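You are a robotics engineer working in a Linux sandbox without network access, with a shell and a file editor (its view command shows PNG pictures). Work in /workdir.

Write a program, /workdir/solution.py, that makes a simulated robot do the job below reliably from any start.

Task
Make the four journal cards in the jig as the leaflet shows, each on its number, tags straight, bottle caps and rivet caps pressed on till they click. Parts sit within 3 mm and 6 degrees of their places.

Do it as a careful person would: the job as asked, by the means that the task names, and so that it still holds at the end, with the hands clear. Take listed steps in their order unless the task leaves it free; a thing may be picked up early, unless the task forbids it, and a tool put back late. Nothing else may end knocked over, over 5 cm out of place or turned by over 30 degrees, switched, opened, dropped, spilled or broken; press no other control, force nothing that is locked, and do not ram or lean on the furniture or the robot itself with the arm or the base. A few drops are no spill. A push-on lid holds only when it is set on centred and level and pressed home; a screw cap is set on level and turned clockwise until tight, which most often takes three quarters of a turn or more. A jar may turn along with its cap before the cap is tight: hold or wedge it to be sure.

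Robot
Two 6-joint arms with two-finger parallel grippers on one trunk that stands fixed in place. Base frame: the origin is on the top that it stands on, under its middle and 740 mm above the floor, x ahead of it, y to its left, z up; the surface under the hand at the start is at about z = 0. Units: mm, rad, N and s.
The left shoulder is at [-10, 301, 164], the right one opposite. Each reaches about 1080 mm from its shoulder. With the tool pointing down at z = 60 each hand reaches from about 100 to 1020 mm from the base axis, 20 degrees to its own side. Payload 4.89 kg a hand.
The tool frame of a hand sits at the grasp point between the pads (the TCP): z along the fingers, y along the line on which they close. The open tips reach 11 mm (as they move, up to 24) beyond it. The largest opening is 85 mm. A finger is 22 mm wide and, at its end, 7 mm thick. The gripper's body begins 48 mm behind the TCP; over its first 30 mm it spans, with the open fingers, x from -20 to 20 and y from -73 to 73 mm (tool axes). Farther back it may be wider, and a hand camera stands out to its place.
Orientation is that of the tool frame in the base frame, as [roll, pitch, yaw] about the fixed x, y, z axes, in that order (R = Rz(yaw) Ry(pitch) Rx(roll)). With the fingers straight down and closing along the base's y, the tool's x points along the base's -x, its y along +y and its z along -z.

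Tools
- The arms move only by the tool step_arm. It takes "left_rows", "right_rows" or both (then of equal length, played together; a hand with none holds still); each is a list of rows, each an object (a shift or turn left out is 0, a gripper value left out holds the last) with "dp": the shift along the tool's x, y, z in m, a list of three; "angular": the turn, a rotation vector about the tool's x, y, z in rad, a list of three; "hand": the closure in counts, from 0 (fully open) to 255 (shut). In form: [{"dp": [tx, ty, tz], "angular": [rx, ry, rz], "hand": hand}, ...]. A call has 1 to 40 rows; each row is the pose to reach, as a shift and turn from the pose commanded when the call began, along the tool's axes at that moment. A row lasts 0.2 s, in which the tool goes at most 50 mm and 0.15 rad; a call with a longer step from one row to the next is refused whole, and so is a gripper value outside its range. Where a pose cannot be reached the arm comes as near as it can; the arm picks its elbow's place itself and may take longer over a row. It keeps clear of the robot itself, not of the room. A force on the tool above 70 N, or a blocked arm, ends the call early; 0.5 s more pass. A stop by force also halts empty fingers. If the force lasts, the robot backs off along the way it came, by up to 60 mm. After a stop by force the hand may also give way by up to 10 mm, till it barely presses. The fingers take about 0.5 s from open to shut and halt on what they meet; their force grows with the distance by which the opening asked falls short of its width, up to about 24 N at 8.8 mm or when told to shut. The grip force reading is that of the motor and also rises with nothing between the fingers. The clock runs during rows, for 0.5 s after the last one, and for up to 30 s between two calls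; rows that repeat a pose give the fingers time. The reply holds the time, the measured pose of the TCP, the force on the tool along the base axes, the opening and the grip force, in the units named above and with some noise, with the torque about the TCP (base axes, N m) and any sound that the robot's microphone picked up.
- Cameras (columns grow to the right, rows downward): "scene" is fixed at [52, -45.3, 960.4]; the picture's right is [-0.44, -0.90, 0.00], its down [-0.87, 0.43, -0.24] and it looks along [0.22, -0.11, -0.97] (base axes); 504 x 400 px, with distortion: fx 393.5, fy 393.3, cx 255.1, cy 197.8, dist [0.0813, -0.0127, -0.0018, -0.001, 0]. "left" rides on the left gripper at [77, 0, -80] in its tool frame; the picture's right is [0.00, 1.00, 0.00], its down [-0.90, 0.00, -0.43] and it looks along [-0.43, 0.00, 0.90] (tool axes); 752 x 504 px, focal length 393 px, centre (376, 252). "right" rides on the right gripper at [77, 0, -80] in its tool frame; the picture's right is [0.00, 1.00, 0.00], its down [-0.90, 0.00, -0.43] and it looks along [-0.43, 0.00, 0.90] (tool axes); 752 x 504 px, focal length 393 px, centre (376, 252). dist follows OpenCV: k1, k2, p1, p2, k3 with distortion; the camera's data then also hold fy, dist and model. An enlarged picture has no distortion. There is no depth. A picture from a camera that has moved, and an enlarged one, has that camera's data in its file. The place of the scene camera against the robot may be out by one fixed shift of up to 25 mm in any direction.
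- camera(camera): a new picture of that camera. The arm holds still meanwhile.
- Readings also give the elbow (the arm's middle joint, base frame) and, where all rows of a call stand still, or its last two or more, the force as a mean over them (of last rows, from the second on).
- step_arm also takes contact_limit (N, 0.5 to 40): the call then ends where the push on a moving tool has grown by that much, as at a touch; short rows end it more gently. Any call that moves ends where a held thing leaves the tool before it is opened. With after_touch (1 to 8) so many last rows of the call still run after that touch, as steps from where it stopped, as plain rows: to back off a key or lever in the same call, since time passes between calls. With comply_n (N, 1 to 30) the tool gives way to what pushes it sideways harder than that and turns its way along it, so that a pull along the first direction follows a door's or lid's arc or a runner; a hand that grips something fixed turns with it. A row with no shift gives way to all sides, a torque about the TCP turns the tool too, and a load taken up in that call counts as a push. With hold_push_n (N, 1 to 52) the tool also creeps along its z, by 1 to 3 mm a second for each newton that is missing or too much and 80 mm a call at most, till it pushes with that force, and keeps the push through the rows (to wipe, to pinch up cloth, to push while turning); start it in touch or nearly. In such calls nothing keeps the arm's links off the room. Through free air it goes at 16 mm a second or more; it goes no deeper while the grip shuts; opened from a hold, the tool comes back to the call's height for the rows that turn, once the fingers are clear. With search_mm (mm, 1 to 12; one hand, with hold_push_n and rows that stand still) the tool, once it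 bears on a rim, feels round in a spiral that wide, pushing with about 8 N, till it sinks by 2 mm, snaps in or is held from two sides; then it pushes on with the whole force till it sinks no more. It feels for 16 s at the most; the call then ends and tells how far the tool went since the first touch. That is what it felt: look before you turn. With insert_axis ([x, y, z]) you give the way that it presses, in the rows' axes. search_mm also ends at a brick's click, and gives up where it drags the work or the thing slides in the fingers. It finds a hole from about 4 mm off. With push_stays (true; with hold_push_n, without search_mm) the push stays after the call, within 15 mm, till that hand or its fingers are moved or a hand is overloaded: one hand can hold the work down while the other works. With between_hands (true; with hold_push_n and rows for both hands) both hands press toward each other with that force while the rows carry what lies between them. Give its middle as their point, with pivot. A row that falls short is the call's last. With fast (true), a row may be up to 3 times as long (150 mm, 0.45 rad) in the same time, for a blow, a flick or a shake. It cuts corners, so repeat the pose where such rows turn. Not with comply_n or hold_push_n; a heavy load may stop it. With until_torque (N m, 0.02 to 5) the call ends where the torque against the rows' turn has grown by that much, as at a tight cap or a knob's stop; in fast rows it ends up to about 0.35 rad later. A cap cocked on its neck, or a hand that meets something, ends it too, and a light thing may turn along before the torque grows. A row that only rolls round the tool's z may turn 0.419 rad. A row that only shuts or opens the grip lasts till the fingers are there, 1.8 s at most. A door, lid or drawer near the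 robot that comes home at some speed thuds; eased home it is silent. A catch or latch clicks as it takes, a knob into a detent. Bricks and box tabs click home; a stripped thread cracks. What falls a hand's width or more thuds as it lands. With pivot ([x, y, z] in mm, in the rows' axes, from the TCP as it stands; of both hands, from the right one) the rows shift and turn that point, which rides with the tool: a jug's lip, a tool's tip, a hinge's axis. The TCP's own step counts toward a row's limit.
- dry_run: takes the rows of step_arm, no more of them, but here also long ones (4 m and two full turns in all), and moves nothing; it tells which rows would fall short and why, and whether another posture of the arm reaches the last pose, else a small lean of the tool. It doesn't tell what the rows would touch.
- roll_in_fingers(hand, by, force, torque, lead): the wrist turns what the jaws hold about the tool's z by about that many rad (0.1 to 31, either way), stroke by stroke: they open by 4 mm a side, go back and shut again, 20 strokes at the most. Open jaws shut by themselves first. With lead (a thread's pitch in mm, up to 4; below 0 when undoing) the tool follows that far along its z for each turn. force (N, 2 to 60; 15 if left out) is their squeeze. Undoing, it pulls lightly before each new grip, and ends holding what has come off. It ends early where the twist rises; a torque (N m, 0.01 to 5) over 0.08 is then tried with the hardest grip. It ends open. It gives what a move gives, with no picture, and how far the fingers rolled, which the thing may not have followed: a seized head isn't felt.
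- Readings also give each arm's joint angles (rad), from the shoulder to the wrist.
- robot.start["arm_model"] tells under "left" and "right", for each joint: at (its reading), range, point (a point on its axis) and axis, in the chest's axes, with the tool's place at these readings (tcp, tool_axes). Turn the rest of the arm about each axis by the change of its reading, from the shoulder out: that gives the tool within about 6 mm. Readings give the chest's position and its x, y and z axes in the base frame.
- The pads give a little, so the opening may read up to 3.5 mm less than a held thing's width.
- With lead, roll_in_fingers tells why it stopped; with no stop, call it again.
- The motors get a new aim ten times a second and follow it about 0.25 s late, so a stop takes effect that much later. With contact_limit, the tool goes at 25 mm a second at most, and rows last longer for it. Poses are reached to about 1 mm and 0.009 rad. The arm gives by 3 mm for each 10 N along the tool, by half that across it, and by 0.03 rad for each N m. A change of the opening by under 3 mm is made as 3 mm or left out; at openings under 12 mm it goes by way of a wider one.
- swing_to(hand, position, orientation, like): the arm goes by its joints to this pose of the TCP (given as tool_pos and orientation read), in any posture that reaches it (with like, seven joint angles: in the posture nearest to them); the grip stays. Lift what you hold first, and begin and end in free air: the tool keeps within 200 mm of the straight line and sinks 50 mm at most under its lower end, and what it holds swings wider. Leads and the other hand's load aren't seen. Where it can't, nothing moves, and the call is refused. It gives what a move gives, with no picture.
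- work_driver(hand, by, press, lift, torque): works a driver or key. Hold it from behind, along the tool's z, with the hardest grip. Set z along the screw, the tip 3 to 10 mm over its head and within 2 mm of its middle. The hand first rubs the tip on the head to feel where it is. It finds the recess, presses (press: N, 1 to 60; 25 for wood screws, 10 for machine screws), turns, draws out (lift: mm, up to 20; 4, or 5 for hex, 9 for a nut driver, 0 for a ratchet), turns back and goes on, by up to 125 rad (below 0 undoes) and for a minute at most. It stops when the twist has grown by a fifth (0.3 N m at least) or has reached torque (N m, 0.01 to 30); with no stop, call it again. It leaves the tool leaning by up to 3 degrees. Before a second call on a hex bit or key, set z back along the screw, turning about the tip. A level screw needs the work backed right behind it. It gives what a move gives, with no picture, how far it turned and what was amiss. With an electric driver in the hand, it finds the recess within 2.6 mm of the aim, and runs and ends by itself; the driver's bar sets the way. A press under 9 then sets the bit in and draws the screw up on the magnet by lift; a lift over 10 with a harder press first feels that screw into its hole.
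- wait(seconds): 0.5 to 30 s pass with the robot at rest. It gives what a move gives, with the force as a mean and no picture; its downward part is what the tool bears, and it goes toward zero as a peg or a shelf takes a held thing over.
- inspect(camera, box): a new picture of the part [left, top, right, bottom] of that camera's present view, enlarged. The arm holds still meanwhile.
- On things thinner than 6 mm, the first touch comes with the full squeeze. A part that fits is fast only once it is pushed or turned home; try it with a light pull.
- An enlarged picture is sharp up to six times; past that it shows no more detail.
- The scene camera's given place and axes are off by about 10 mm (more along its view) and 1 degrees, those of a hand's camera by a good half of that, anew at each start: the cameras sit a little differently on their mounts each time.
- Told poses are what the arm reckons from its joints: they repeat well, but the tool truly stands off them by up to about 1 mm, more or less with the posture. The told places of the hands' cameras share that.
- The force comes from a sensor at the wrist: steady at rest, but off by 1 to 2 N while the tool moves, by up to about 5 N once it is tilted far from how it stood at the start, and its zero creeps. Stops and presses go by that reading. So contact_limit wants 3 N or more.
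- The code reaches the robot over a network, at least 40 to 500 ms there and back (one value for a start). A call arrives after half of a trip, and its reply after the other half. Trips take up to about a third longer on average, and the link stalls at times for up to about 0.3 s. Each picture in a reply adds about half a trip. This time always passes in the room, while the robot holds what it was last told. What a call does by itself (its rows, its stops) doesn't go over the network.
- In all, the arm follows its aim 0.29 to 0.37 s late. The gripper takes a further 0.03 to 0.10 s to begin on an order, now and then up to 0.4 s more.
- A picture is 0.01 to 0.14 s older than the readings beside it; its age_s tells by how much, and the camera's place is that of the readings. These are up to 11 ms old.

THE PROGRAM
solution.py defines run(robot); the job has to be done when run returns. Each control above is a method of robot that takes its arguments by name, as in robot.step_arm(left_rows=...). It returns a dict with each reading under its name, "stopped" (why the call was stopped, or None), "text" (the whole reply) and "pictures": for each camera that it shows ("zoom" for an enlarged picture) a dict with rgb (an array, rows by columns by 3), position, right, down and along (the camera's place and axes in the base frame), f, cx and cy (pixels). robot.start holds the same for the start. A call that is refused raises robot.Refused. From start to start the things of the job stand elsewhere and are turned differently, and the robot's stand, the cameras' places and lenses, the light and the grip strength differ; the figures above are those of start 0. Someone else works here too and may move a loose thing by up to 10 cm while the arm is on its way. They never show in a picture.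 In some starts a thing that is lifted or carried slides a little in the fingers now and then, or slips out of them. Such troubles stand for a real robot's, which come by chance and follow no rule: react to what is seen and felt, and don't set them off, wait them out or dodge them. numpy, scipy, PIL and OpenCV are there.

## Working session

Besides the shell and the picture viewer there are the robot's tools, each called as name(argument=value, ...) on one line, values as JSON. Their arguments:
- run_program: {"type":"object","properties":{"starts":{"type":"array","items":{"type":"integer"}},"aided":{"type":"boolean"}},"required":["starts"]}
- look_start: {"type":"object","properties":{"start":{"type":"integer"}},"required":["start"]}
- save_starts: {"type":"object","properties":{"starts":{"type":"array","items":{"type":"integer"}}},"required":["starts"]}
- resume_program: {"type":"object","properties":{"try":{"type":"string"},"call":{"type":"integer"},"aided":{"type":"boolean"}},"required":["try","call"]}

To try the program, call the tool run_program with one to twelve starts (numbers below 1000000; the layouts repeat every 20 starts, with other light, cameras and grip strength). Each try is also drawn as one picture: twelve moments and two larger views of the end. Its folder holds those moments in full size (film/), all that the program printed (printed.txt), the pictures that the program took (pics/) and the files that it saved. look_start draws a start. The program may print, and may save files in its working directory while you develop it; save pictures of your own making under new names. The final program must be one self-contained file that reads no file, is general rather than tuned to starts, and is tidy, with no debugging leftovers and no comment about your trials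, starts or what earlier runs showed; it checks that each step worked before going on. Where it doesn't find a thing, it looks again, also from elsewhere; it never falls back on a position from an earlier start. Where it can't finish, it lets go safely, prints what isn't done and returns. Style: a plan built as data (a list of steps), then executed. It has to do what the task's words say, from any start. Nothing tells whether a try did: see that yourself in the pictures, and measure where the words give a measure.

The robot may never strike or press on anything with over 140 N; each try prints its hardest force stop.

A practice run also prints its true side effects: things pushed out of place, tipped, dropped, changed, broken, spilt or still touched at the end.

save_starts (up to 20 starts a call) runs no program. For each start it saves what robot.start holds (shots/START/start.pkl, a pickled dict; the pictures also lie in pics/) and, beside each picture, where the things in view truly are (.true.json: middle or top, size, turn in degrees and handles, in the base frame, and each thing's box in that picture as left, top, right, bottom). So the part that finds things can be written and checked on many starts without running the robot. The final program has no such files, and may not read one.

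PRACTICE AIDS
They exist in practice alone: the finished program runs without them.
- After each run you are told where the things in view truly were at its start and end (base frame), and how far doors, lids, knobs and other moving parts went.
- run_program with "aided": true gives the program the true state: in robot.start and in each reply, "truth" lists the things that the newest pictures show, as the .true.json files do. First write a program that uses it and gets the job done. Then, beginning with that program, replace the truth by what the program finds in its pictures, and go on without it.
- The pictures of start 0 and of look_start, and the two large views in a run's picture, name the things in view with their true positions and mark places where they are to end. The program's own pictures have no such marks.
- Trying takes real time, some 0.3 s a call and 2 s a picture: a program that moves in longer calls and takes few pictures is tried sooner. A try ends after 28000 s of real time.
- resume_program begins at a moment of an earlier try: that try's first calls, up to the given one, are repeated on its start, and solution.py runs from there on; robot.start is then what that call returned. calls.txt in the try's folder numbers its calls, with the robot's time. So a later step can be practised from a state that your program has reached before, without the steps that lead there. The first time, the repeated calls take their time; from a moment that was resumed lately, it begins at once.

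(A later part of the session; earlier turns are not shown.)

View /workdir/tmp/a.png

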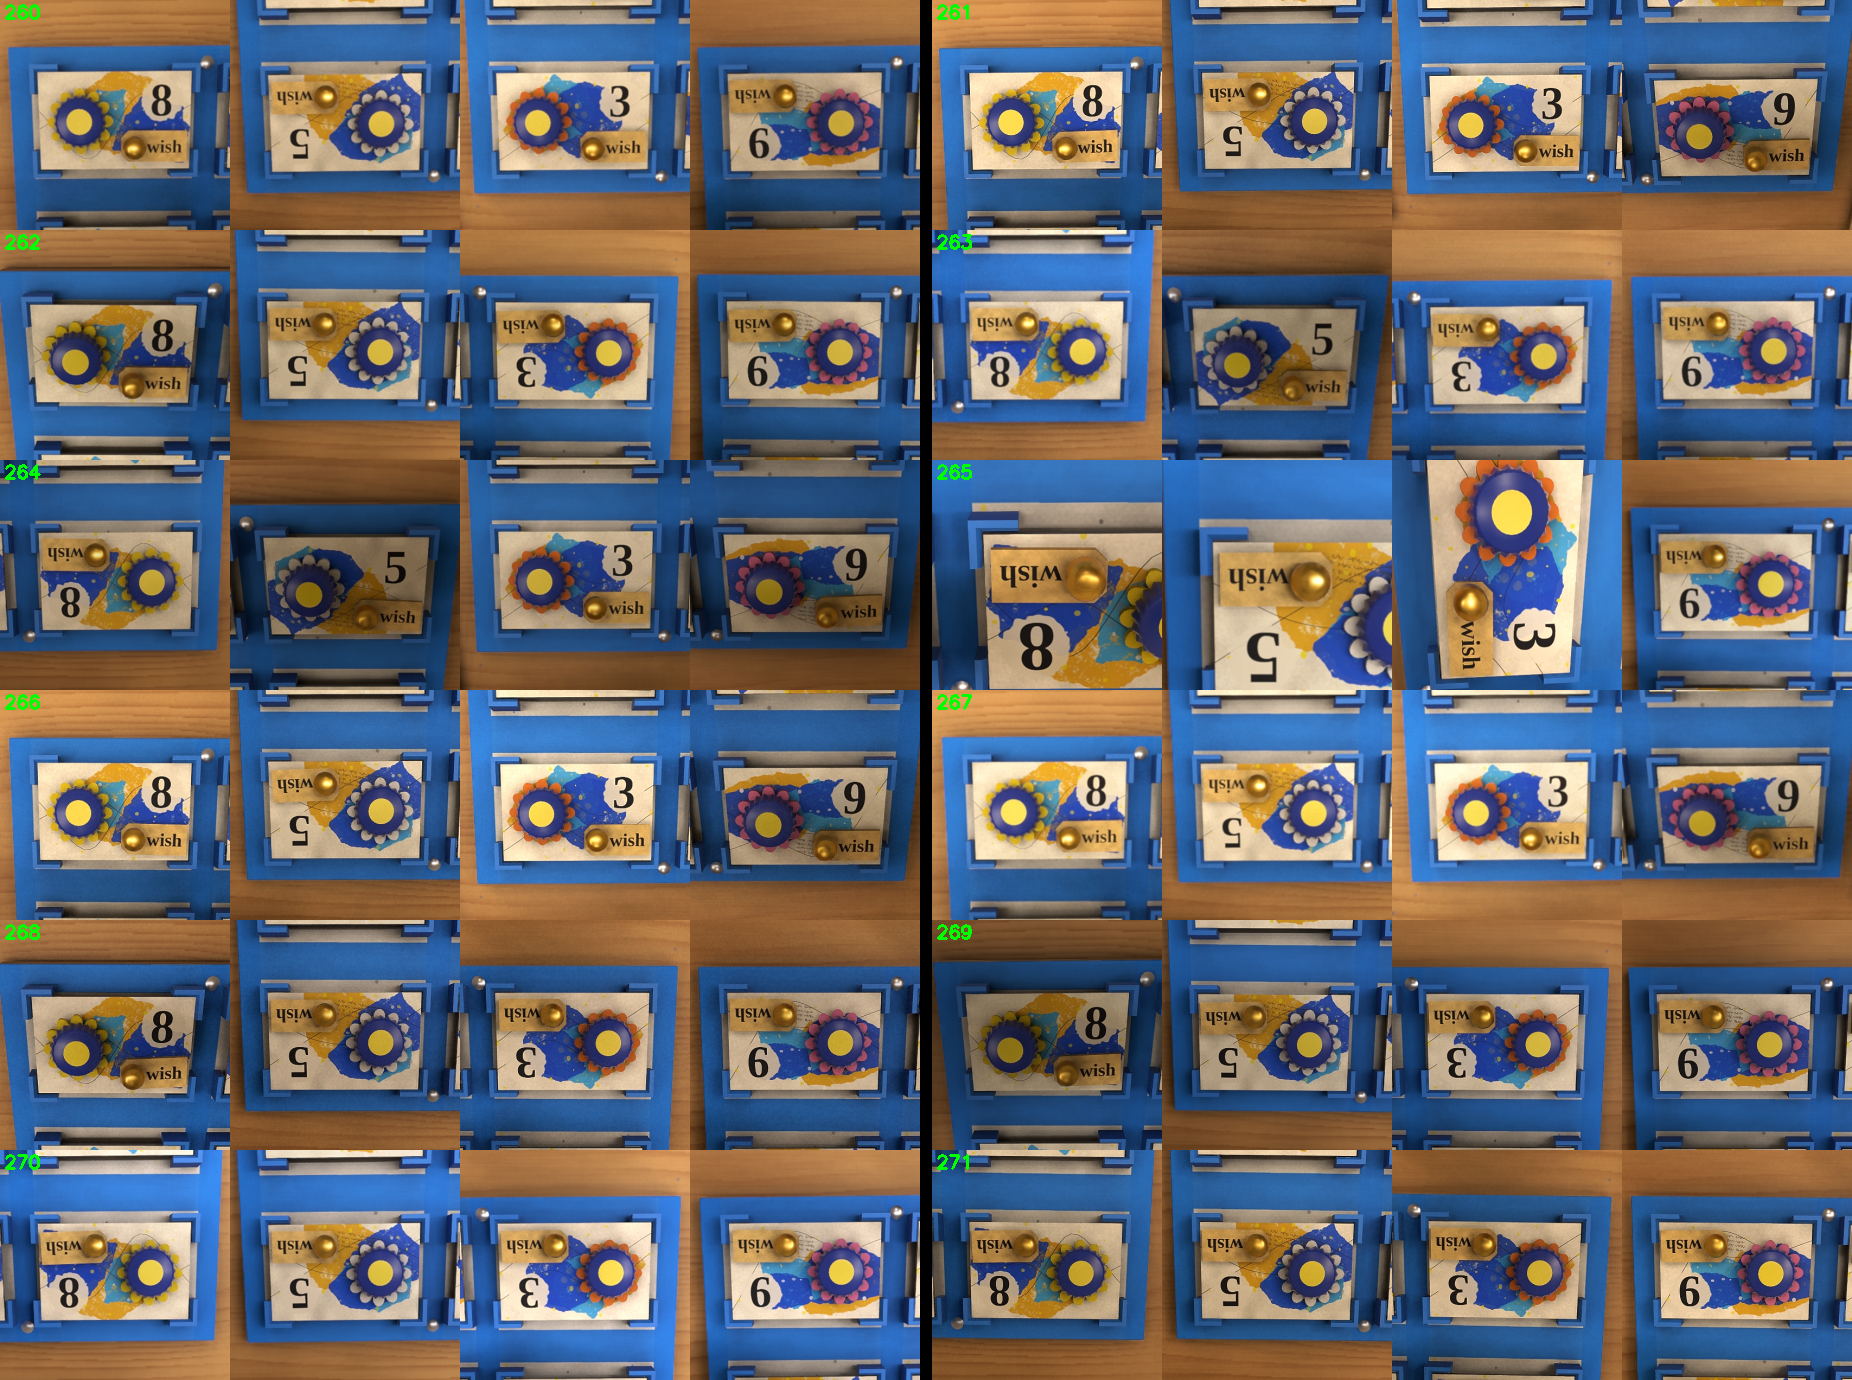

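```bash
cd /workdir && cat dev/dbg.py | head -120; cat dev/sh.py; awk '{print $1,$2,$4}' runs/044_start262/calls.txt | sed -n 330,690p | tr '\n' ';' | cut -c1-9000; ls runs/044_start262/pics | wc -l
```

```text
import pickle, time, traceback, sys
_run = run
INJECT = {}; BUDGET = (1900, 3000)
def run(robot):
    np.set_printoptions(precision=2, suppress=True, linewidth=200)
    log = open('log.txt', 'w'); G = globals(); state = dict(n=0, t=0, cell=None, truth=None); shots = []; known = {}
    def say(*a): print(f"[{state['n']} {state['t']:.0f}s]", *a, file=log, flush=True)
    def fmt(P): return f'{P.p} yaw {P.yaw/DEG:.1f} tilt {np.arccos(np.clip(P.R[2, 2], -1, 1))/DEG:.1f}'
    def tfmt(t): return f"{t['name']} {t['centre']} yaw {t['yaw']} tilt {t.get('tilt')}"
    def truth_near(p, name=''):
        ts = [t for t in state['truth'] or [] if 'centre' in t and name.split()[0] in t['name']]
        return ' TRUE ' + tfmt(min(ts, key=lambda t: np.linalg.norm(t['centre'] - p))) if ts else ''
    class Spy:
        start, Refused = robot.start, robot.Refused
        def step_arm(s, **k):
            if state['n'] > BUDGET[0] or time.time() - t > BUDGET[1]: raise SystemError('budget')
            h = state['cell'].active; key = f'{h.side}_rows'
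            if state.get('fuse') is not None and h.load and key in k and 'contact_limit' not in k:
                if state['fuse'] < len(k[key]):
                    rows = k[key][:state['fuse'] + 1]; way = HANDLING[h.load.kind]; state['fuse'] = None
                    rows[max(0, len(rows) - 2)]['hand'] = int(255 * (1 - (h.hold.width + 5) / OPEN))
                    robot.step_arm(**{key: rows}); state['n'] += 2
                    r = robot.step_arm(**{key: [dict(hand=int(255 * (1 - (h.hold.width - way.squeeze) / OPEN)))] * 2})
                    say('   INJECTED drop of', h.load, 'at', r[f'{h.side}_tool_pos'], r.get('heard', '')); state['fresh'] = h.load.kind.name
                    return {**r, 'stopped': 'injected'}
                state['fuse'] -= len(k[key])
            r = robot.step_arm(**k); state['n'] += 1; state['t'] = r['time_s']
            if r['stopped'] and 'as much as was asked' not in r['stopped']: say('   STOP', r['stopped'][:200])
            if r.get('heard'): say('   heard', r['heard'])
            for l in r['text'].split('\n'):
                if 'out of reach' in l: say('   ', l[:220])
            return r
        def inspect(s, **k):
            state['n'] += 1; r = robot.inspect(**k); state['truth'] = r.get('truth')
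            if state.get('fresh'):
                p = state['cell'].active.pose.p
                for x in state['truth'] or []:
                    if state['fresh'].split()[0] in x['name'] and 'centre' in x and x['centre'] != known.get(tuple(x['centre'])): say('   LANDED', tfmt(x), x['foot_top_z'])
                state['fresh'] = None
            for x in state['truth'] or []:
                if 'centre' in x: known[tuple(x['centre'])] = x['centre']
            return r
        def __getattr__(s, name):
            def call(**k):
                state['n'] += 1; return getattr(robot, name)(**k)
            return call
    def wrapm(owner, name, after=None, before=None):
        if owner is not None and not hasattr(owner, name): return
        old = G[name] if owner is None else getattr(owner, name)
        def new(*a, **k):
            b = before(*a, **k) if before else None
            r = old(*a, **k)
            if after: after(r, b, *a, **k)
            return r
        G.__setitem__(name, new) if owner is None else setattr(owner, name, new)
    def init(s, *a):
        Exception.__init__(s, *a); h = state['cell'].active; say('!! TROUBLE', type(s).__name__, *a, '| gap', h.gap, 'at', h.pose.p); state['troubles'] = state.get('troubles', 0) + 1
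    Trouble.__init__ = init
    def keep(s, b, h, *a):
        s.index = len(shots)
        shots.append(dict(rgb=None, told=(s.told.p, s.told.R), f=s.focal, middle=s.middle, side=h.side, gap=h.gap, tool=(h.pose.p, h.pose.R),
                          load=h.load and (h.load.kind.name, h.carried.p, h.carried.R), n=state['n'], truth=state['truth']))
    wrapm(Hand, 'shoot', keep)
    fits = []
    def onfit(r, b, t, sh, slack, *a):
        state['fit'] = r; fits.append((t.kind.name, [s.index for s in sh], slack, t.pose.p, t.pose.R, r, sys._getframe(2).f_code.co_name))
    wrapm(None, 'fit', onfit)
    def dump(name):
        c = state['cell']
        pickle.dump(dict(shots=shots, fits=fits, cal={h.side: (h.correction.p, h.correction.R, h.white) for h in c.hands}, tiles=c.tiles, ntall=len(c.tall),
                         things=[(t.kind.name, t.pose.p, t.pose.R, t.label) for t in c.loose + list(c.pockets.values()) + list(c.placed.values())],
                         solids=[(s.pose.p, s.pose.R, s.size, s.round) for s in c.tall + c.low]), open(name, 'wb'))
    wrapm(Cell, '__init__', lambda r, b, c, *a: state.update(cell=c))
    wrapm(Cell, 'align', lambda r, b, c, h, j, o: say('align', h.side, h.aligned, h.correction.p, rotvec(h.correction.R)*1000, fmt(j.pose)))
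    wrapm(Cell, 'survey', lambda r, b, c: (dump('survey.pkl'), say('survey', [sum(p.kind is k for p in c.loose) for k in HANDLING], [p.pose.p[:2].round().tolist() for p in c.loose if p.kind is RIVET])))
    wrapm(Cell, 'search', lambda r, b, *a, **k: say('  search found', r, fmt(r.pose), truth_near(r.pose.p, r.kind.name), 'shot', len(shots)-1) if r else say('  search failed'))
    wrapm(Cell, 'locate', lambda r, b, c, p, s: say('  locate', r, p, fmt(p.pose), 'was', b.p, 'shares', sorted([round(float(f[5]), 2) for f in fits[b.k:]])[::-1][:3], len(fits) - b.k, 'shots', [x.index for x in s], truth_near(p.pose.p, p.kind.name)),
          lambda c, p, s: (lambda P: (setattr(P, 'k', len(fits)), P)[1])(Pose(p.pose.p, p.pose.R)))
    wrapm(Fitter, 'perform', lambda r, b, f, s: r and say('== FAILED', s, r), lambda f, s: say('==', s, 'review' * s.review))
    def chosen(g, b, pl, part, seat):
        t = part.pose @ g.hold.tool
        say('  choose', g.hand.side, f"cost {g.cost:.1f} lean {180-t.tilt/DEG:.0f} cam {'up' if t.R[2,0]>0 else 'down'} yaw {t.yaw/DEG:.0f} depth {-tips_below(t, g.hold.width, part.pose.p[2]):.1f} at {g.hold.tool.p[0]:.0f} open {g.hold.opening:.0f}",
            'grounded' * g.hold.grounded, 'direct' if g.goal else f'HAUL {g.haul}' if g.haul is not None else f'RELAY {g.hold.before/DEG:.0f}>{g.hold.after/DEG:.0f}', part.pose.p, f'cpu {time.process_time()-b:.1f}')
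    wrapm(Planner, 'choose', chosen, lambda *a: time.process_time())
    wrapm(Planner, 'landing', lambda r, b, pl, h, s: say('  landing', fmt(r @ h.hold.tool.inverse())))
    wrapm(Fitter, 'pinch', lambda r, b, f, h, *a: say('  pinched gap', h.gap))
    wrapm(Fitter, 'drag', lambda r, b, f, p, g: say('  dragged', g.haul, 'to', p.pose.p))
    wrapm(Cell, 'pin_down', lambda r, b, c, t, s: say('  base', t, fmt(t.pose), 'moved', t.pose.p - b.p, 'share', round(float(r), 2), 'shots', [x.index for x in s]), lambda c, t, s: t.pose)
    wrapm(Cell, 'find_back_wall', lambda r, b, c: say('back wall', c.tall[len(MAST)+2].pose.p[0] - c.tall[len(MAST)+2].size[0]/2, 'side', c.tall[len(MAST)].pose @ [-200, 0, 0], 'leaflet', c.tall[len(MAST)+1].pose @ [-LEAFLET_LENGTH/2, 0, 10], 'shot', len(shots)-1))
    def gauged(r, b, f, h, shot):
        say('  gauge d_tool', h.pose.R.T @ (h.carried.p - b.p), 'rot', h.pose.R.T @ rotvec(h.carried.R @ b.R.T)/DEG, 'shares', [round(float(x[5]), 2) for x in fits[b.k:]], 'shot', shot.index, 'carried', fmt(h.carried), truth_near(h.carried.p, h.load.kind.name))
    wrapm(Fitter, 'gauge', gauged, lambda f, h, s: (lambda P: (setattr(P, 'k', len(fits)), P)[1])(h.carried))
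    wrapm(Hand, 'settle', lambda r, b, h, t, *a: state.update(settled=(h.pose.p - t.p, state['n'] - b)), lambda *a: state['n'])
    wrapm(Hand, 'feel', lambda r, b, h, t, lim, *a: say('  feel', lim, r, 'settled', *state['settled'], 'end', h.pose.p - t[-1].p, 'z', h.pose.p[2], 'F', h.force))
    wrapm(Fitter, 'seated', lambda r, b, f, s, p, *a: np.linalg.norm(f.seat(s).p - p.pose.p) < 25 and say('  seated', r, fmt(f.seat(s).inverse() @ p.pose), 'share', round(float(state['fit']), 2), 'shot', len(shots)-1, truth_near(p.pose.p, p.kind.name)))
    dice, done = np.random.default_rng(), set()
    def arm(r, b, f, part, grasp):
        key = state['step'].key; state['fuse'] = None
        if key not in done and dice.random() < INJECT.get(part.kind.name, 0): state['fuse'] = int(dice.integers(0, 20))
        done.add(key)
    wrapm(Fitter, 'take', arm); wrapm(Fitter, 'advance', None, lambda f, s: state.update(step=s, fuse=None))
    t = time.time()
    try:
        _run(Spy())
        if 'truth' in robot.start:
            c = state['cell']; c.viewpoints = []; mid = np.mean([p.pose.p for p in c.pockets.values()], axis=0)
            s = c.look(mid, np.array([90, 110]), 330); c.park(c.active)
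            for x in state['truth']:
                if 'centre' in x and np.abs(x['centre'] - mid)[:2].max() < 125: say('END', tfmt(x), x['foot_top_z'])
    except SystemError: say('BUDGET EXCEEDED'); print('budget exceeded')
    except Exception: say(traceback.format_exc()); raise
    finally:
        dump('state.pkl')
        print('troubles', state.get('troubles', 0), 'real', round(time.time()-t))
# sh.py RUN call_from call_to [cols] [w]: contact sheet of the shots
exec(open('/workdir/dev/off.py').read())
run,a,b=sys.argv[1],int(sys.argv[2]),int(sys.argv[3])
st=pickle.load(open(f'/workdir/runs/{run}/state.pkl','rb')); idx=[k for k,s in enumerate(st['shots']) if a<=s['n']<=b]
st,hands,shots=loadstate(run,idx); ims=[]
for k in idx:
    im=canvas(shots[k]); cv2.putText(im,str(k),(8,45),0,1.5,(0,255,255),3); ims.append(im)
sheet(ims,int(sys.argv[4]) if len(sys.argv)>4 else 4,w=int(sys.argv[5]) if len(sys.argv)>5 else 380)
330 571.8 step_arm;331 575.0 step_arm;332 576.6 step_arm;333 578.4 step_arm;334 578.6 inspect;335 583.0 step_arm;336 588.0 step_arm;337 589.3 step_arm;338 589.4 inspect;339 591.0 step_arm;340 591.1 inspect;341 593.4 step_arm;342 595.8 step_arm;343 597.5 step_arm;344 599.6 step_arm;345 602.6 step_arm;346 602.8 inspect;347 604.5 step_arm;348 604.7 inspect;349 606.4 step_arm;350 607.6 step_arm;351 608.8 step_arm;352 612.0 step_arm;353 613.6 step_arm;354 615.5 step_arm;355 615.6 inspect;356 619.4 step_arm;357 620.7 step_arm;358 620.8 inspect;359 622.6 step_arm;360 622.7 inspect;361 625.1 step_arm;362 626.3 step_arm;363 627.6 step_arm;364 628.8 step_arm;365 630.0 step_arm;366 632.5 step_arm;367 634.1 step_arm;368 636.1 step_arm;369 639.2 step_arm;370 639.4 inspect;371 641.1 step_arm;372 641.2 inspect;373 643.0 step_arm;374 644.2 step_arm;375 645.5 step_arm;376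 648.9 step_arm;377 650.5 step_arm;378 652.4 step_arm;379 652.5 inspect;380 655.5 step_arm;381 655.7 inspect;382 657.2 step_arm;383 657.3 inspect;384 659.7 step_arm;385 661.0 step_arm;386 663.4 step_arm;387 665.0 step_arm;388 667.1 step_arm;389 670.9 step_arm;390 671.1 inspect;391 672.8 step_arm;392 672.9 inspect;393 674.8 step_arm;394 678.2 step_arm;395 679.9 step_arm;396 681.7 step_arm;397 681.8 inspect;398 685.8 step_arm;399 685.9 inspect;400 688.4 step_arm;401 688.6 inspect;402 691.9 step_arm;403 692.0 inspect;404 693.6 step_arm;405 693.7 inspect;406 696.6 step_arm;407 700.0 step_arm;408 701.2 step_arm;409 703.1 step_arm;410 705.3 step_arm;411 709.6 step_arm;412 709.7 inspect;413 711.5 step_arm;414 711.6 inspect;415 713.3 step_arm;416 714.5 step_arm;417 715.8 step_arm;418 718.0 step_arm;419 719.6 step_arm;420 721.5 step_arm;421 721.6 inspect;422 723.2 step_arm;423 724.6 step_arm;424 727.5 step_arm;425 729.1 step_arm;426 735.0 step_arm;427 735.2 inspect;428 742.0 step_arm;429 742.1 inspect;430 754.6 step_arm;431 754.8 inspect;432 756.7 step_arm;433 756.9 inspect;434 760.1 step_arm;435 763.4 step_arm;436 764.6 step_arm;437 766.3 step_arm;438 768.5 step_arm;439 776.7 step_arm;440 778.5 step_arm;441 779.8 step_arm;442 781.0 step_arm;443 782.2 step_arm;444 787.5 step_arm;445 789.1 step_arm;446 791.3 step_arm;447 796.4 step_arm;448 796.5 inspect;449 799.1 step_arm;450 799.2 inspect;451 802.6 step_arm;452 802.8 inspect;453 804.3 step_arm;454 804.4 inspect;455 807.4 step_arm;456 808.6 step_arm;457 809.9 step_arm;458 811.1 step_arm;459 812.3 step_arm;460 815.8 step_arm;461 817.1 step_arm;462 818.7 step_arm;463 821.0 step_arm;464 826.0 step_arm;465 826.1 inspect;466 827.9 step_arm;467 828.0 inspect;468 829.8 step_arm;469 831.0 step_arm;470 832.3 step_arm;471 833.5 step_arm;472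 834.7 step_arm;473 837.0 step_arm;474 838.6 step_arm;475 840.4 step_arm;476 840.6 inspect;477 842.3 step_arm;478 843.9 step_arm;479 846.7 step_arm;480 848.4 step_arm;481 850.9 step_arm;482 851.0 inspect;483 854.8 step_arm;484 861.7 step_arm;485 861.8 inspect;486 875.2 step_arm;487 875.4 inspect;488 877.4 step_arm;489 877.5 inspect;490 880.6 step_arm;491 881.9 step_arm;492 883.1 step_arm;493 884.3 step_arm;494 885.5 step_arm;495 889.2 step_arm;496 890.4 step_arm;497 892.1 step_arm;498 893.7 step_arm;499 896.0 step_arm;500 904.9 step_arm;501 905.1 inspect;502 906.8 step_arm;503 907.0 inspect;504 915.9 step_arm;505 916.0 inspect;506 917.7 step_arm;507 917.8 inspect;508 920.0 step_arm;509 920.1 inspect;510 929.1 step_arm;511 929.3 inspect;512 931.0 step_arm;513 931.1 inspect;514 934.3 step_arm;515 935.5 step_arm;516 936.7 step_arm;517 940.4 step_arm;518 941.7 step_arm;519 943.4 step_arm;520 945.0 step_arm;521 947.4 step_arm;522 948.7 step_arm;523 954.4 step_arm;524 954.5 inspect;525 959.3 step_arm;526 959.4 inspect;527 983.0 step_arm;528 983.1 inspect;529 984.7 step_arm;530 984.8 inspect;531 988.2 step_arm;532 990.4 step_arm;533 992.4 step_arm;534 994.4 step_arm;535 996.5 step_arm;536 998.5 step_arm;537 1000.5 step_arm;538 1002.6 step_arm;539 1004.7 step_arm;540 1006.7 step_arm;541 1008.8 step_arm;542 1010.8 step_arm;543 1013.2 step_arm;544 1016.0 step_arm;545 1016.1 inspect;546 1021.7 step_arm;547 1021.9 inspect;548 1026.7 step_arm;549 1026.9 inspect;550 1028.6 step_arm;551 1028.7 inspect;552 1031.7 step_arm;553 1032.9 step_arm;554 1036.6 step_arm;555 1037.9 step_arm;556 1039.5 step_arm;557 1041.8 step_arm;558 1045.6 step_arm;559 1045.8 inspect;560 1047.5 step_arm;561 1047.7 inspect;562 1049.3 step_arm;563 1051.6 step_arm;564 1053.2 step_arm;565 1055.1 step_arm;566 1055.2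 inspect;567 1057.2 step_arm;568 1058.6 step_arm;569 1061.7 step_arm;570 1063.4 step_arm;571 1075.1 step_arm;572 1075.3 inspect;573 1077.4 step_arm;574 1077.5 inspect;575 1091.3 step_arm;576 1091.4 inspect;577 1093.2 step_arm;578 1093.3 inspect;579 1096.5 step_arm;580 1100.1 step_arm;581 1101.3 step_arm;582 1103.0 step_arm;583 1104.7 step_arm;584 1107.1 step_arm;585 1108.3 step_arm;586 1122.4 step_arm;587 1122.5 inspect;588 1124.4 step_arm;589 1124.6 inspect;590 1127.9 step_arm;591 1131.6 step_arm;592 1132.8 step_arm;593 1134.7 step_arm;594 1137.1 step_arm;595 1148.1 step_arm;596 1150.1 step_arm;597 1151.4 step_arm;598 1152.6 step_arm;599 1153.8 step_arm;600 1159.2 step_arm;601 1160.9 step_arm;602 1163.3 step_arm;603 1168.1 step_arm;604 1168.3 inspect;605 1170.8 step_arm;606 1171.1 inspect;607 1182.0 step_arm;608 1187.5 step_arm;609 1187.6 inspect;610 1189.6 step_arm;611 1189.7 inspect;612 1192.8 step_arm;613 1194.0 step_arm;614 1195.2 step_arm;615 1196.5 step_arm;616 1197.7 step_arm;617 1201.2 step_arm;618 1202.4 step_arm;619 1204.1 step_arm;620 1206.3 step_arm;621 1217.1 step_arm;622 1219.1 step_arm;623 1220.4 step_arm;624 1225.6 step_arm;625 1227.2 step_arm;626 1229.6 step_arm;627 1233.7 step_arm;628 1233.8 inspect;629 1240.6 step_arm;630 1240.7 inspect;631 1244.4 step_arm;632 1244.8 inspect;633 1246.3 step_arm;634 1246.5 inspect;635 1249.4 step_arm;636 1250.6 step_arm;637 1251.8 step_arm;638 1255.2 step_arm;639 1256.5 step_arm;640 1258.1 step_arm;641 1260.3 step_arm;642 1267.0 step_arm;643 1267.1 inspect;644 1269.0 step_arm;645 1269.2 inspect;646 1270.9 step_arm;647 1273.2 step_arm;648 1274.6 step_arm;649 1276.4 step_arm;650 1276.6 inspect;651 1278.2 step_arm;652 1279.6 step_arm;653 1282.4 step_arm;654 1284.0 step_arm;655 1286.3 step_arm;656 1286.4 inspect;657 1293.2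 step_arm;658 1293.3 inspect;659 1296.8 step_arm;660 1297.0 inspect;661 1300.8 step_arm;662 1300.9 inspect;663 1308.9 step_arm;664 1309.0 inspect;665 1311.6 step_arm;666 1311.7 inspect;667 1315.7 step_arm;668 1315.8 inspect;669 1318.4 step_arm;670 1319.6 step_arm;671 1319.8 inspect;672 1323.4 step_arm;673 1323.5 inspect;674 1330.2 step_arm;675 1330.4 inspect;676 1337.2 step_arm;677 1337.3 inspect;678 1344.0 step_arm;679 1344.2 inspect;680 1351.1 step_arm;681 1351.2 inspect;682 1356.6 step_arm;683 1356.7 inspect;684 1378.0 step_arm;685 1378.2 inspect;686 1384.3 step_arm;687 1384.4 inspect;688 1390.6 step_arm;
364
```

View /workdir/runs/044_start265/film.png

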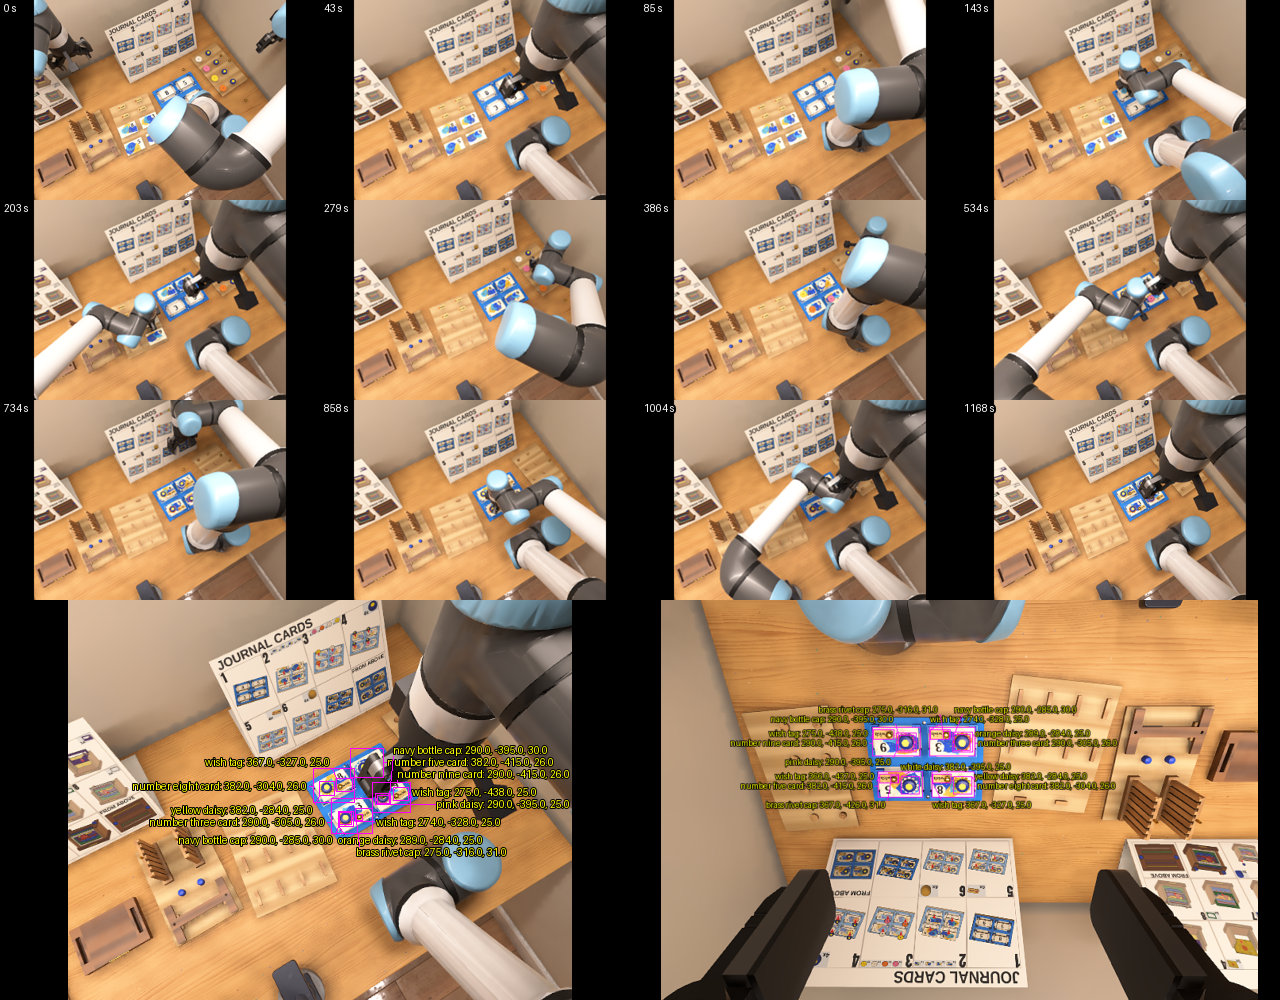

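View /workdir/runs/044_start262/film.png

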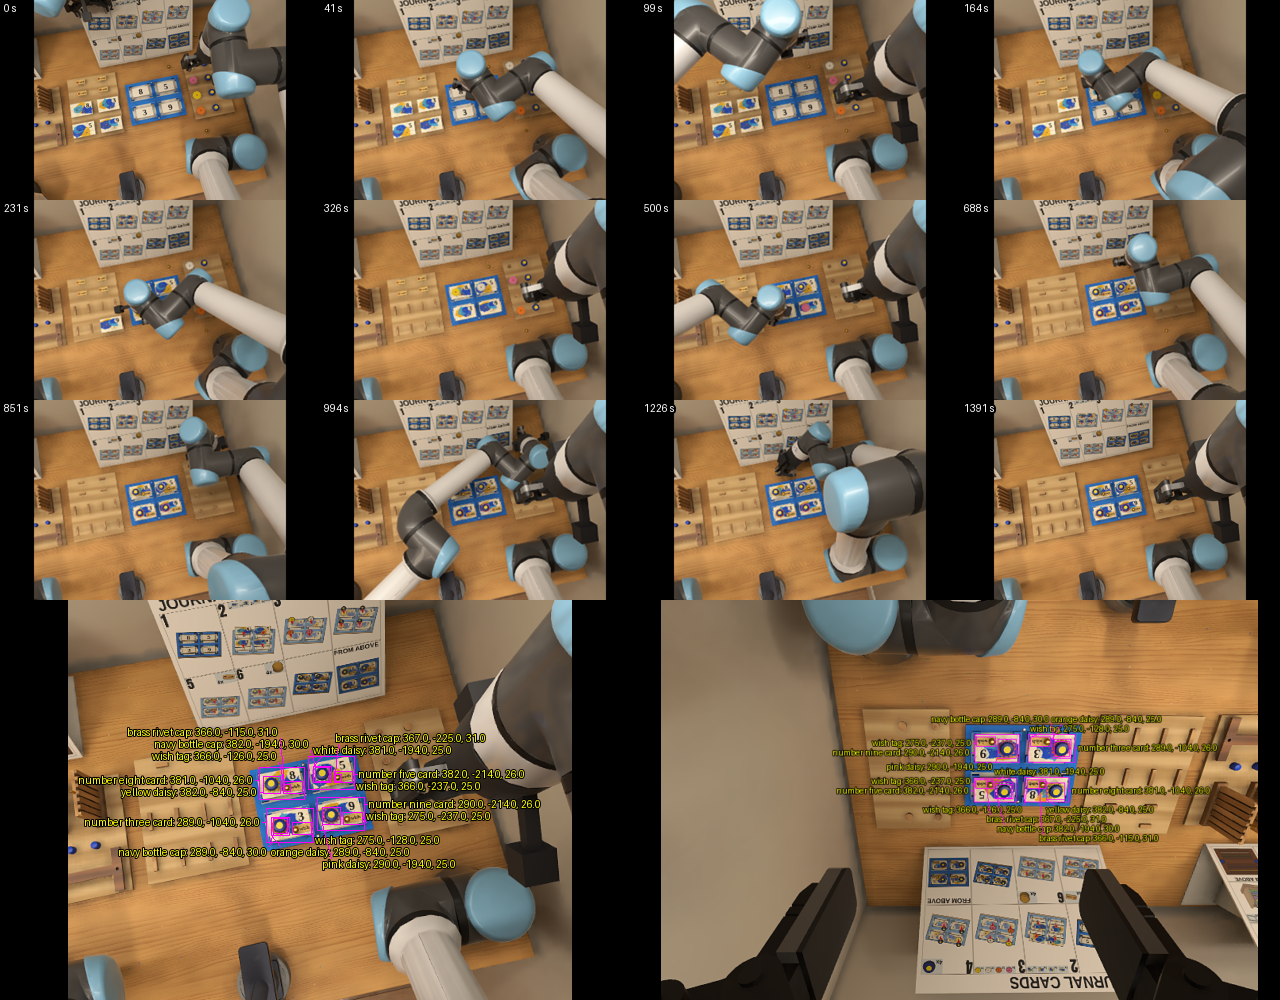

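```bash
cd /workdir && cat src/f_hand.py
```

```text
# ---------------------------------------------------------------- a hand

MARGINS = {'arm': 8, 'wrist': 8, 'body': 3, 'fingers': 0}
STIFFNESS = 3.0         # of the arm along the tool, in N/mm
ARM_GAP = 26.0          # that the robot keeps between a hand and an arm
SHUFFLES = np.random.default_rng(0).uniform(-1, 1, (90, 6)) * [12, 12, 12, 0.05, 0.05, 0.05]


def vantage(axes, point, distance, ahead, aside=0.0):
    """The tool pose whose camera sees a point from that far, at those angles to the tool's z."""
    ray = np.array([-np.tan(ahead), np.tan(aside), 1])
    return Pose(point - axes @ (distance * ray / np.linalg.norm(ray) + CAMERA_MOUNT.p), axes)


def line(start, end, step):
    distance, angle = start.apart(end)
    count = 1 + int(max(distance / step, angle / 0.1))
    return [start.toward(end, k / count) for k in range(1, count + 1)]


class Hand:
    """One arm with its gripper and camera."""

    def __init__(self, robot, side):
        self.robot, self.side = robot, side
        self.arm = Linkage(robot.start['arm_model'][side], robot.start['chest position'])
        self.lens = robot.start['pictures'][side]
        self.home = Pose(self.arm.base + [140, -np.sign(self.arm.base[1]) * WRIST_SIDE, 396], pointing(0))
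        self.correction, self.aligned = Pose(np.zeros(3)), False
        self.white = np.ones(3)
        self.load, self.hold = None, None
        self.heard = ''
        self.take_readings(robot.start)
        self.aim, self.trail = self.pose, []

    def take_readings(self, reply):
        self.pose = Pose(np.array(reply[f'{self.side}_tool_pos'], float),
                         Rotation.from_euler('xyz', reply[f'{self.side}_orientation']).as_matrix())
        self.angles = np.delete(np.array(reply[f'{self.side}_joint angles'], float), 2)
        self.force = np.array(reply[f'{self.side}_force'], float)
        self.gap = reply[f'{self.side}_finger_gap']
        self.heard += str(reply.get('heard', ''))

    # ---- moving

    def play(self, poses, gap=None, **limits):
        """Run through poses, one row each; tells why the robot stopped early, if it did."""
        for first in range(0, len(poses), 40):
            path = [self.aim] + poses[first:first + 40]
            steps = [self.aim.inverse() @ pose for pose in path[1:]]
            rows = [{'dp': (step.p / 1000).tolist(), 'angular': rotvec(step.R).tolist()} for step in steps]
            if gap is not None:
                rows[0]['hand'] = int(np.clip(round(255 * (1 - gap / OPEN)), 0, 255))
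            try:
                reply = self.robot.step_arm(**{f'{self.side}_rows': rows}, **limits)
            except self.robot.Refused as refusal:
                raise Trouble(f'a move was refused: {refusal}') from refusal
            self.take_readings(reply)
            self.aim = path[-1]
            if reply['stopped']:
                passed = [pose for one, two in zip(path, path[1:]) for pose in [one] + line(one, two, 0.3)]
                self.aim = min(passed, key=lambda pose: np.dot(pose.apart(self.pose), [1, 100]))
                return reply['stopped']
        return None

    def follow(self, poses, gap=None):
        """Run through poses in free air and make sure that the hand got there."""
        stop = self.play(poses + poses[-1:], gap)
        distance, angle = self.pose.apart(poses[-1])
        self.check_grip()
        if stop or distance > 1.6 or angle > 0.012:
            self.aim = self.pose
            if stop or distance > 15 or angle > 0.06:
                raise Trouble(f'the {self.side} arm did not get to its pose ({stop or "out of reach"})')
            self.play(line(self.aim, poses[-1], 20) + poses[-1:])

    def settle(self, target, tolerance=0.45):
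        """Go straight to a pose and correct the aim till the hand is there."""
        self.follow(line(self.aim, target, 15))
        for _ in range(4):
            error = target.p - self.pose.p
            if np.hypot(error[0], error[1]) <= tolerance:
                return
            self.aim = self.aim.shifted(-0.7 * error)
            self.play([target, target])

    def feel(self, stops, limit, step=1.5):
        """Creep through poses; tells whether something was touched on the way."""
        poses = [pose for one, two in zip([self.aim] + stops, stops) for pose in line(one, two, step)]
        stop = self.play(poses, contact_limit=limit)
        self.check_grip()
        if not stop and self.pose.apart(stops[-1])[0] > limit / 2 + 1:
            self.aim = self.pose
            raise Trouble(f'the {self.side} arm does not reach down there')
        return bool(stop)

    def rise(self):
        """Lift the fingers a little, if the arm lets them, and draw them back till they clear all the parts."""
        if self.aim.p[2] < HOVER - 3:
            start = self.aim.shifted(LIFT * UP)
            try:
                self.follow(line(self.aim, start, 5) + line(start, hovering(start), 14))
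            except Trouble:
                self.check_grip()
                self.follow(line(self.aim, hovering(self.aim), 8))

    def grip(self, gap):
        self.play([self.aim] * 3, gap)

    @property
    def carried(self):
        """The pose of the part in the fingers."""
        return self.pose @ self.hold.tool.inverse()

    def check_grip(self):
        if self.load and self.gap < self.hold.width - 3:
            raise Dropped(f'the {self.load} is not in the fingers')

    # ---- planning

    def clearance(self, poses, gap, obstacles):
        """The least room, in each pose, round the fingers and round the rest of the arm."""
        result = np.full((2, len(poses)), -np.inf)
        angles = np.array([self.arm.joints(pose) for pose in poses])
        within = np.isfinite(angles[:, 0])
        if not within.any():
            return result
        balls = self.arm.balls(angles[within], gap)
        room = {'joints': 200 * self.arm.slack(angles[within]) - 12}
        for name, margin in MARGINS.items():
            centres, radii = balls[name]
            distance = obstacles.distance(centres.reshape(-1, 3)).reshape(len(centres), -1)
            room[name] = (distance - radii).min(axis=1) - margin
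        for one, two in itertools.product(('body', 'fingers'), ('column', 'arm')):
            between = np.linalg.norm(balls[one][0][:, :, None] - balls[two][0][:, None], axis=3)
            room[one, two] = (between - balls[one][1][:, None] - balls[two][1]).min(axis=(1, 2)) - ARM_GAP - 4
        result[:, within] = room.pop('fingers'), np.min(list(room.values()), axis=0)
        return result

    def effort(self, pose):
        """How far the joints have to turn to a pose."""
        return np.abs(self.arm.joints(pose) - self.angles).max()

    def bulk(self, pose, margin=0.0):
        """Centres and radii of balls over the whole arm with the tool in a pose."""
        balls = self.arm.balls(self.arm.joints(pose), self.gap).values()
        return np.vstack([centres[0] for centres, _ in balls]), np.concatenate([radii for _, radii in balls]) + margin

    def leg(self, start, end, level):
        """Poses from one to another as the joints would go or, if level, swinging evenly round the base."""
        ends = np.array([self.arm.joints(start), self.arm.joints(end)])
        one, two = start.p - self.arm.base, end.p - self.arm.base
        sweep = wrap(np.arctan2(two[1], two[0]) - np.arctan2(one[1], one[0]))
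        two = turn(-sweep) @ two
        count = 1 + int(np.abs(ends[1] - ends[0]).max() / 0.12)
        while True:
            shares = np.arange(1, count + 1) / count
            poses = self.arm.poses(ends[0] + shares[:, None] * (ends[1] - ends[0]))
            if level:
                poses = [Pose(self.arm.base + turn(t * sweep) @ (one + t * (two - one)), pose.R)
                         for t, pose in zip(shares, poses)]
            steps = np.max([a.apart(b) for a, b in zip([start] + poses, poses)], axis=0)
            excess = np.max(steps / [28 if self.load else 42, 0.13])
            if excess <= 1:
                return poses
            count = 1 + int(count * excess)

    def retreat(self, pose, gap, obstacles):
        """Small steps from a pose, each into more room, till there is enough or no more to be had."""
        poses, room = [pose], self.clearance([pose], gap, obstacles).min()
        while room < 10:
            options = [poses[-1] @ nudge(twist) for twist in SHUFFLES]
            rooms = self.clearance(options, gap, obstacles).min(axis=0)
            if rooms.max() <= room + 0.3:
                break
            poses, room = poses + [options[rooms.argmax()]], rooms.max()
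        return poses

    def route(self, goal, gap, obstacles):
        """Poses that lead to a goal clear of everything, or None."""
        if self.clearance([goal], gap, obstacles).min() < -9:
            return None
        leaving, arriving = (self.retreat(pose, gap, obstacles) for pose in (self.aim, goal))
        middle = self.link(leaving[-1], arriving[-1], gap, obstacles)
        return middle and leaving[1:] + middle + arriving[-2::-1]

    def link(self, start, goal, gap, obstacles):
        """Free poses from a start to a goal, by way of other stops if need be; or None."""
        stops = [start, goal, self.home]
        for pose in stops[:2]:
            inward = at_height(self.arm.base - pose.p, 0)
            ways = -pose.R[:, 2], UP, inward / np.linalg.norm(inward), [1, 0, 0], [0, -np.sign(pose.p[1]), 0]
            stops += [pose.shifted(np.multiply(way, length)) for way in ways for length in (70, 180)]
            stops += [Pose(np.array([350, 0.8 * pose.p[1] + y, z]), pointing(other.yaw + np.pi))
                      for other in stops[:2] for y in (0, 0.3 * self.arm.base[1]) for z in (130, 320)]
        stops += self.trail
        room = self.clearance(stops, gap, obstacles).min(axis=0)
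        needed = min(8, *(room[:2] - 1))
        if not np.isfinite(needed):
            return None
        stops = [stop for stop, free in zip(stops, room >= needed) if free]
        angles = np.array([self.arm.joints(stop) for stop in stops])
        lengths, legs = 1 + cdist(angles, angles), {}
        while True:
            before = dijkstra(lengths, indices=1, return_predecessors=True)[1]
            poses, at = [], 0
            if before[at] < 0:
                return None
            while at != 1:
                hop = at, before[at]
                if hop not in legs:
                    tries = (self.leg(stops[hop[0]], stops[hop[1]], level) for level in (True, False))
                    clear = (leg for leg in tries if self.clearance(leg, gap, obstacles).min() >= needed)
                    legs[hop] = next(clear, None)
                if not legs[hop]:
                    lengths[hop] = lengths[hop[::-1]] = np.inf
                    break
                poses, at = poses + poses[-1:] + legs[hop], hop[1]
            else:
                return poses

    # ---- looking

    def hidden(self, pose, points, solids):
        """The share of the points that the arm or these solids hide from the camera."""
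        shares = np.linspace(0.03, 0.6, 12)[:, None, None]
        rays = (points + shares * (pose @ CAMERA_MOUNT.p - points)).reshape(-1, 3)
        return (Obstacles(solids, self.bulk(pose)).distance(rays).reshape(len(shares), -1) < 0).any(axis=0).mean()

    def blockers(self, pose):
        """The parts of the gripper that are in front of the camera."""
        tip, half = tip_reach(self.gap), self.gap / 2
        boxes = [block((-21, -76, tip - 110), (21, 76, tip - 62))]
        for side in (-1, 1):
            for inner, outer, width, back, front in ((0, 14, 13, 40, -2), (-1, 24, 15, 52, 30), (-1, 45, 19, 64, 46)):
                low, high = sorted((side * (half + inner), side * (half + outer)))
                boxes.append(block((-width, low, tip - back), (width, high, tip - front)))
        return [Solid(pose @ box.pose, box.size) for box in boxes]

    def shoot(self, points=None):
        """A picture enlarged to take in these points, or the whole view."""
        size = np.array(self.lens['rgb'].shape[1::-1], float)
        middle, half = size / 2, size / 2
        if points is not None:
            local = (self.pose @ CAMERA_MOUNT @ self.correction).inverse() @ points
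            pixels = self.lens['f'] * local[:, :2] / np.maximum(local[:, 2:], 1) + [self.lens['cx'], self.lens['cy']]
            low, high = np.clip(pixels.min(axis=0), 0, size), np.clip(pixels.max(axis=0), 0, size)
            half = size / 2 * np.clip(((high - low) / size).max(), 1 / 6, 1)
            middle = np.clip((low + high) / 2, half, size - half)
        box = [int(round(v)) for v in (*(middle - half), *(middle + half))]
        picture = self.robot.inspect(camera=self.side, box=box)['pictures']['zoom']
        load = [Solid(self.carried @ Pose(-2 * UP), np.add(self.load.kind.size, 4))] if self.load else []
        return Shot(picture, self, self.blockers(self.pose), load)
```

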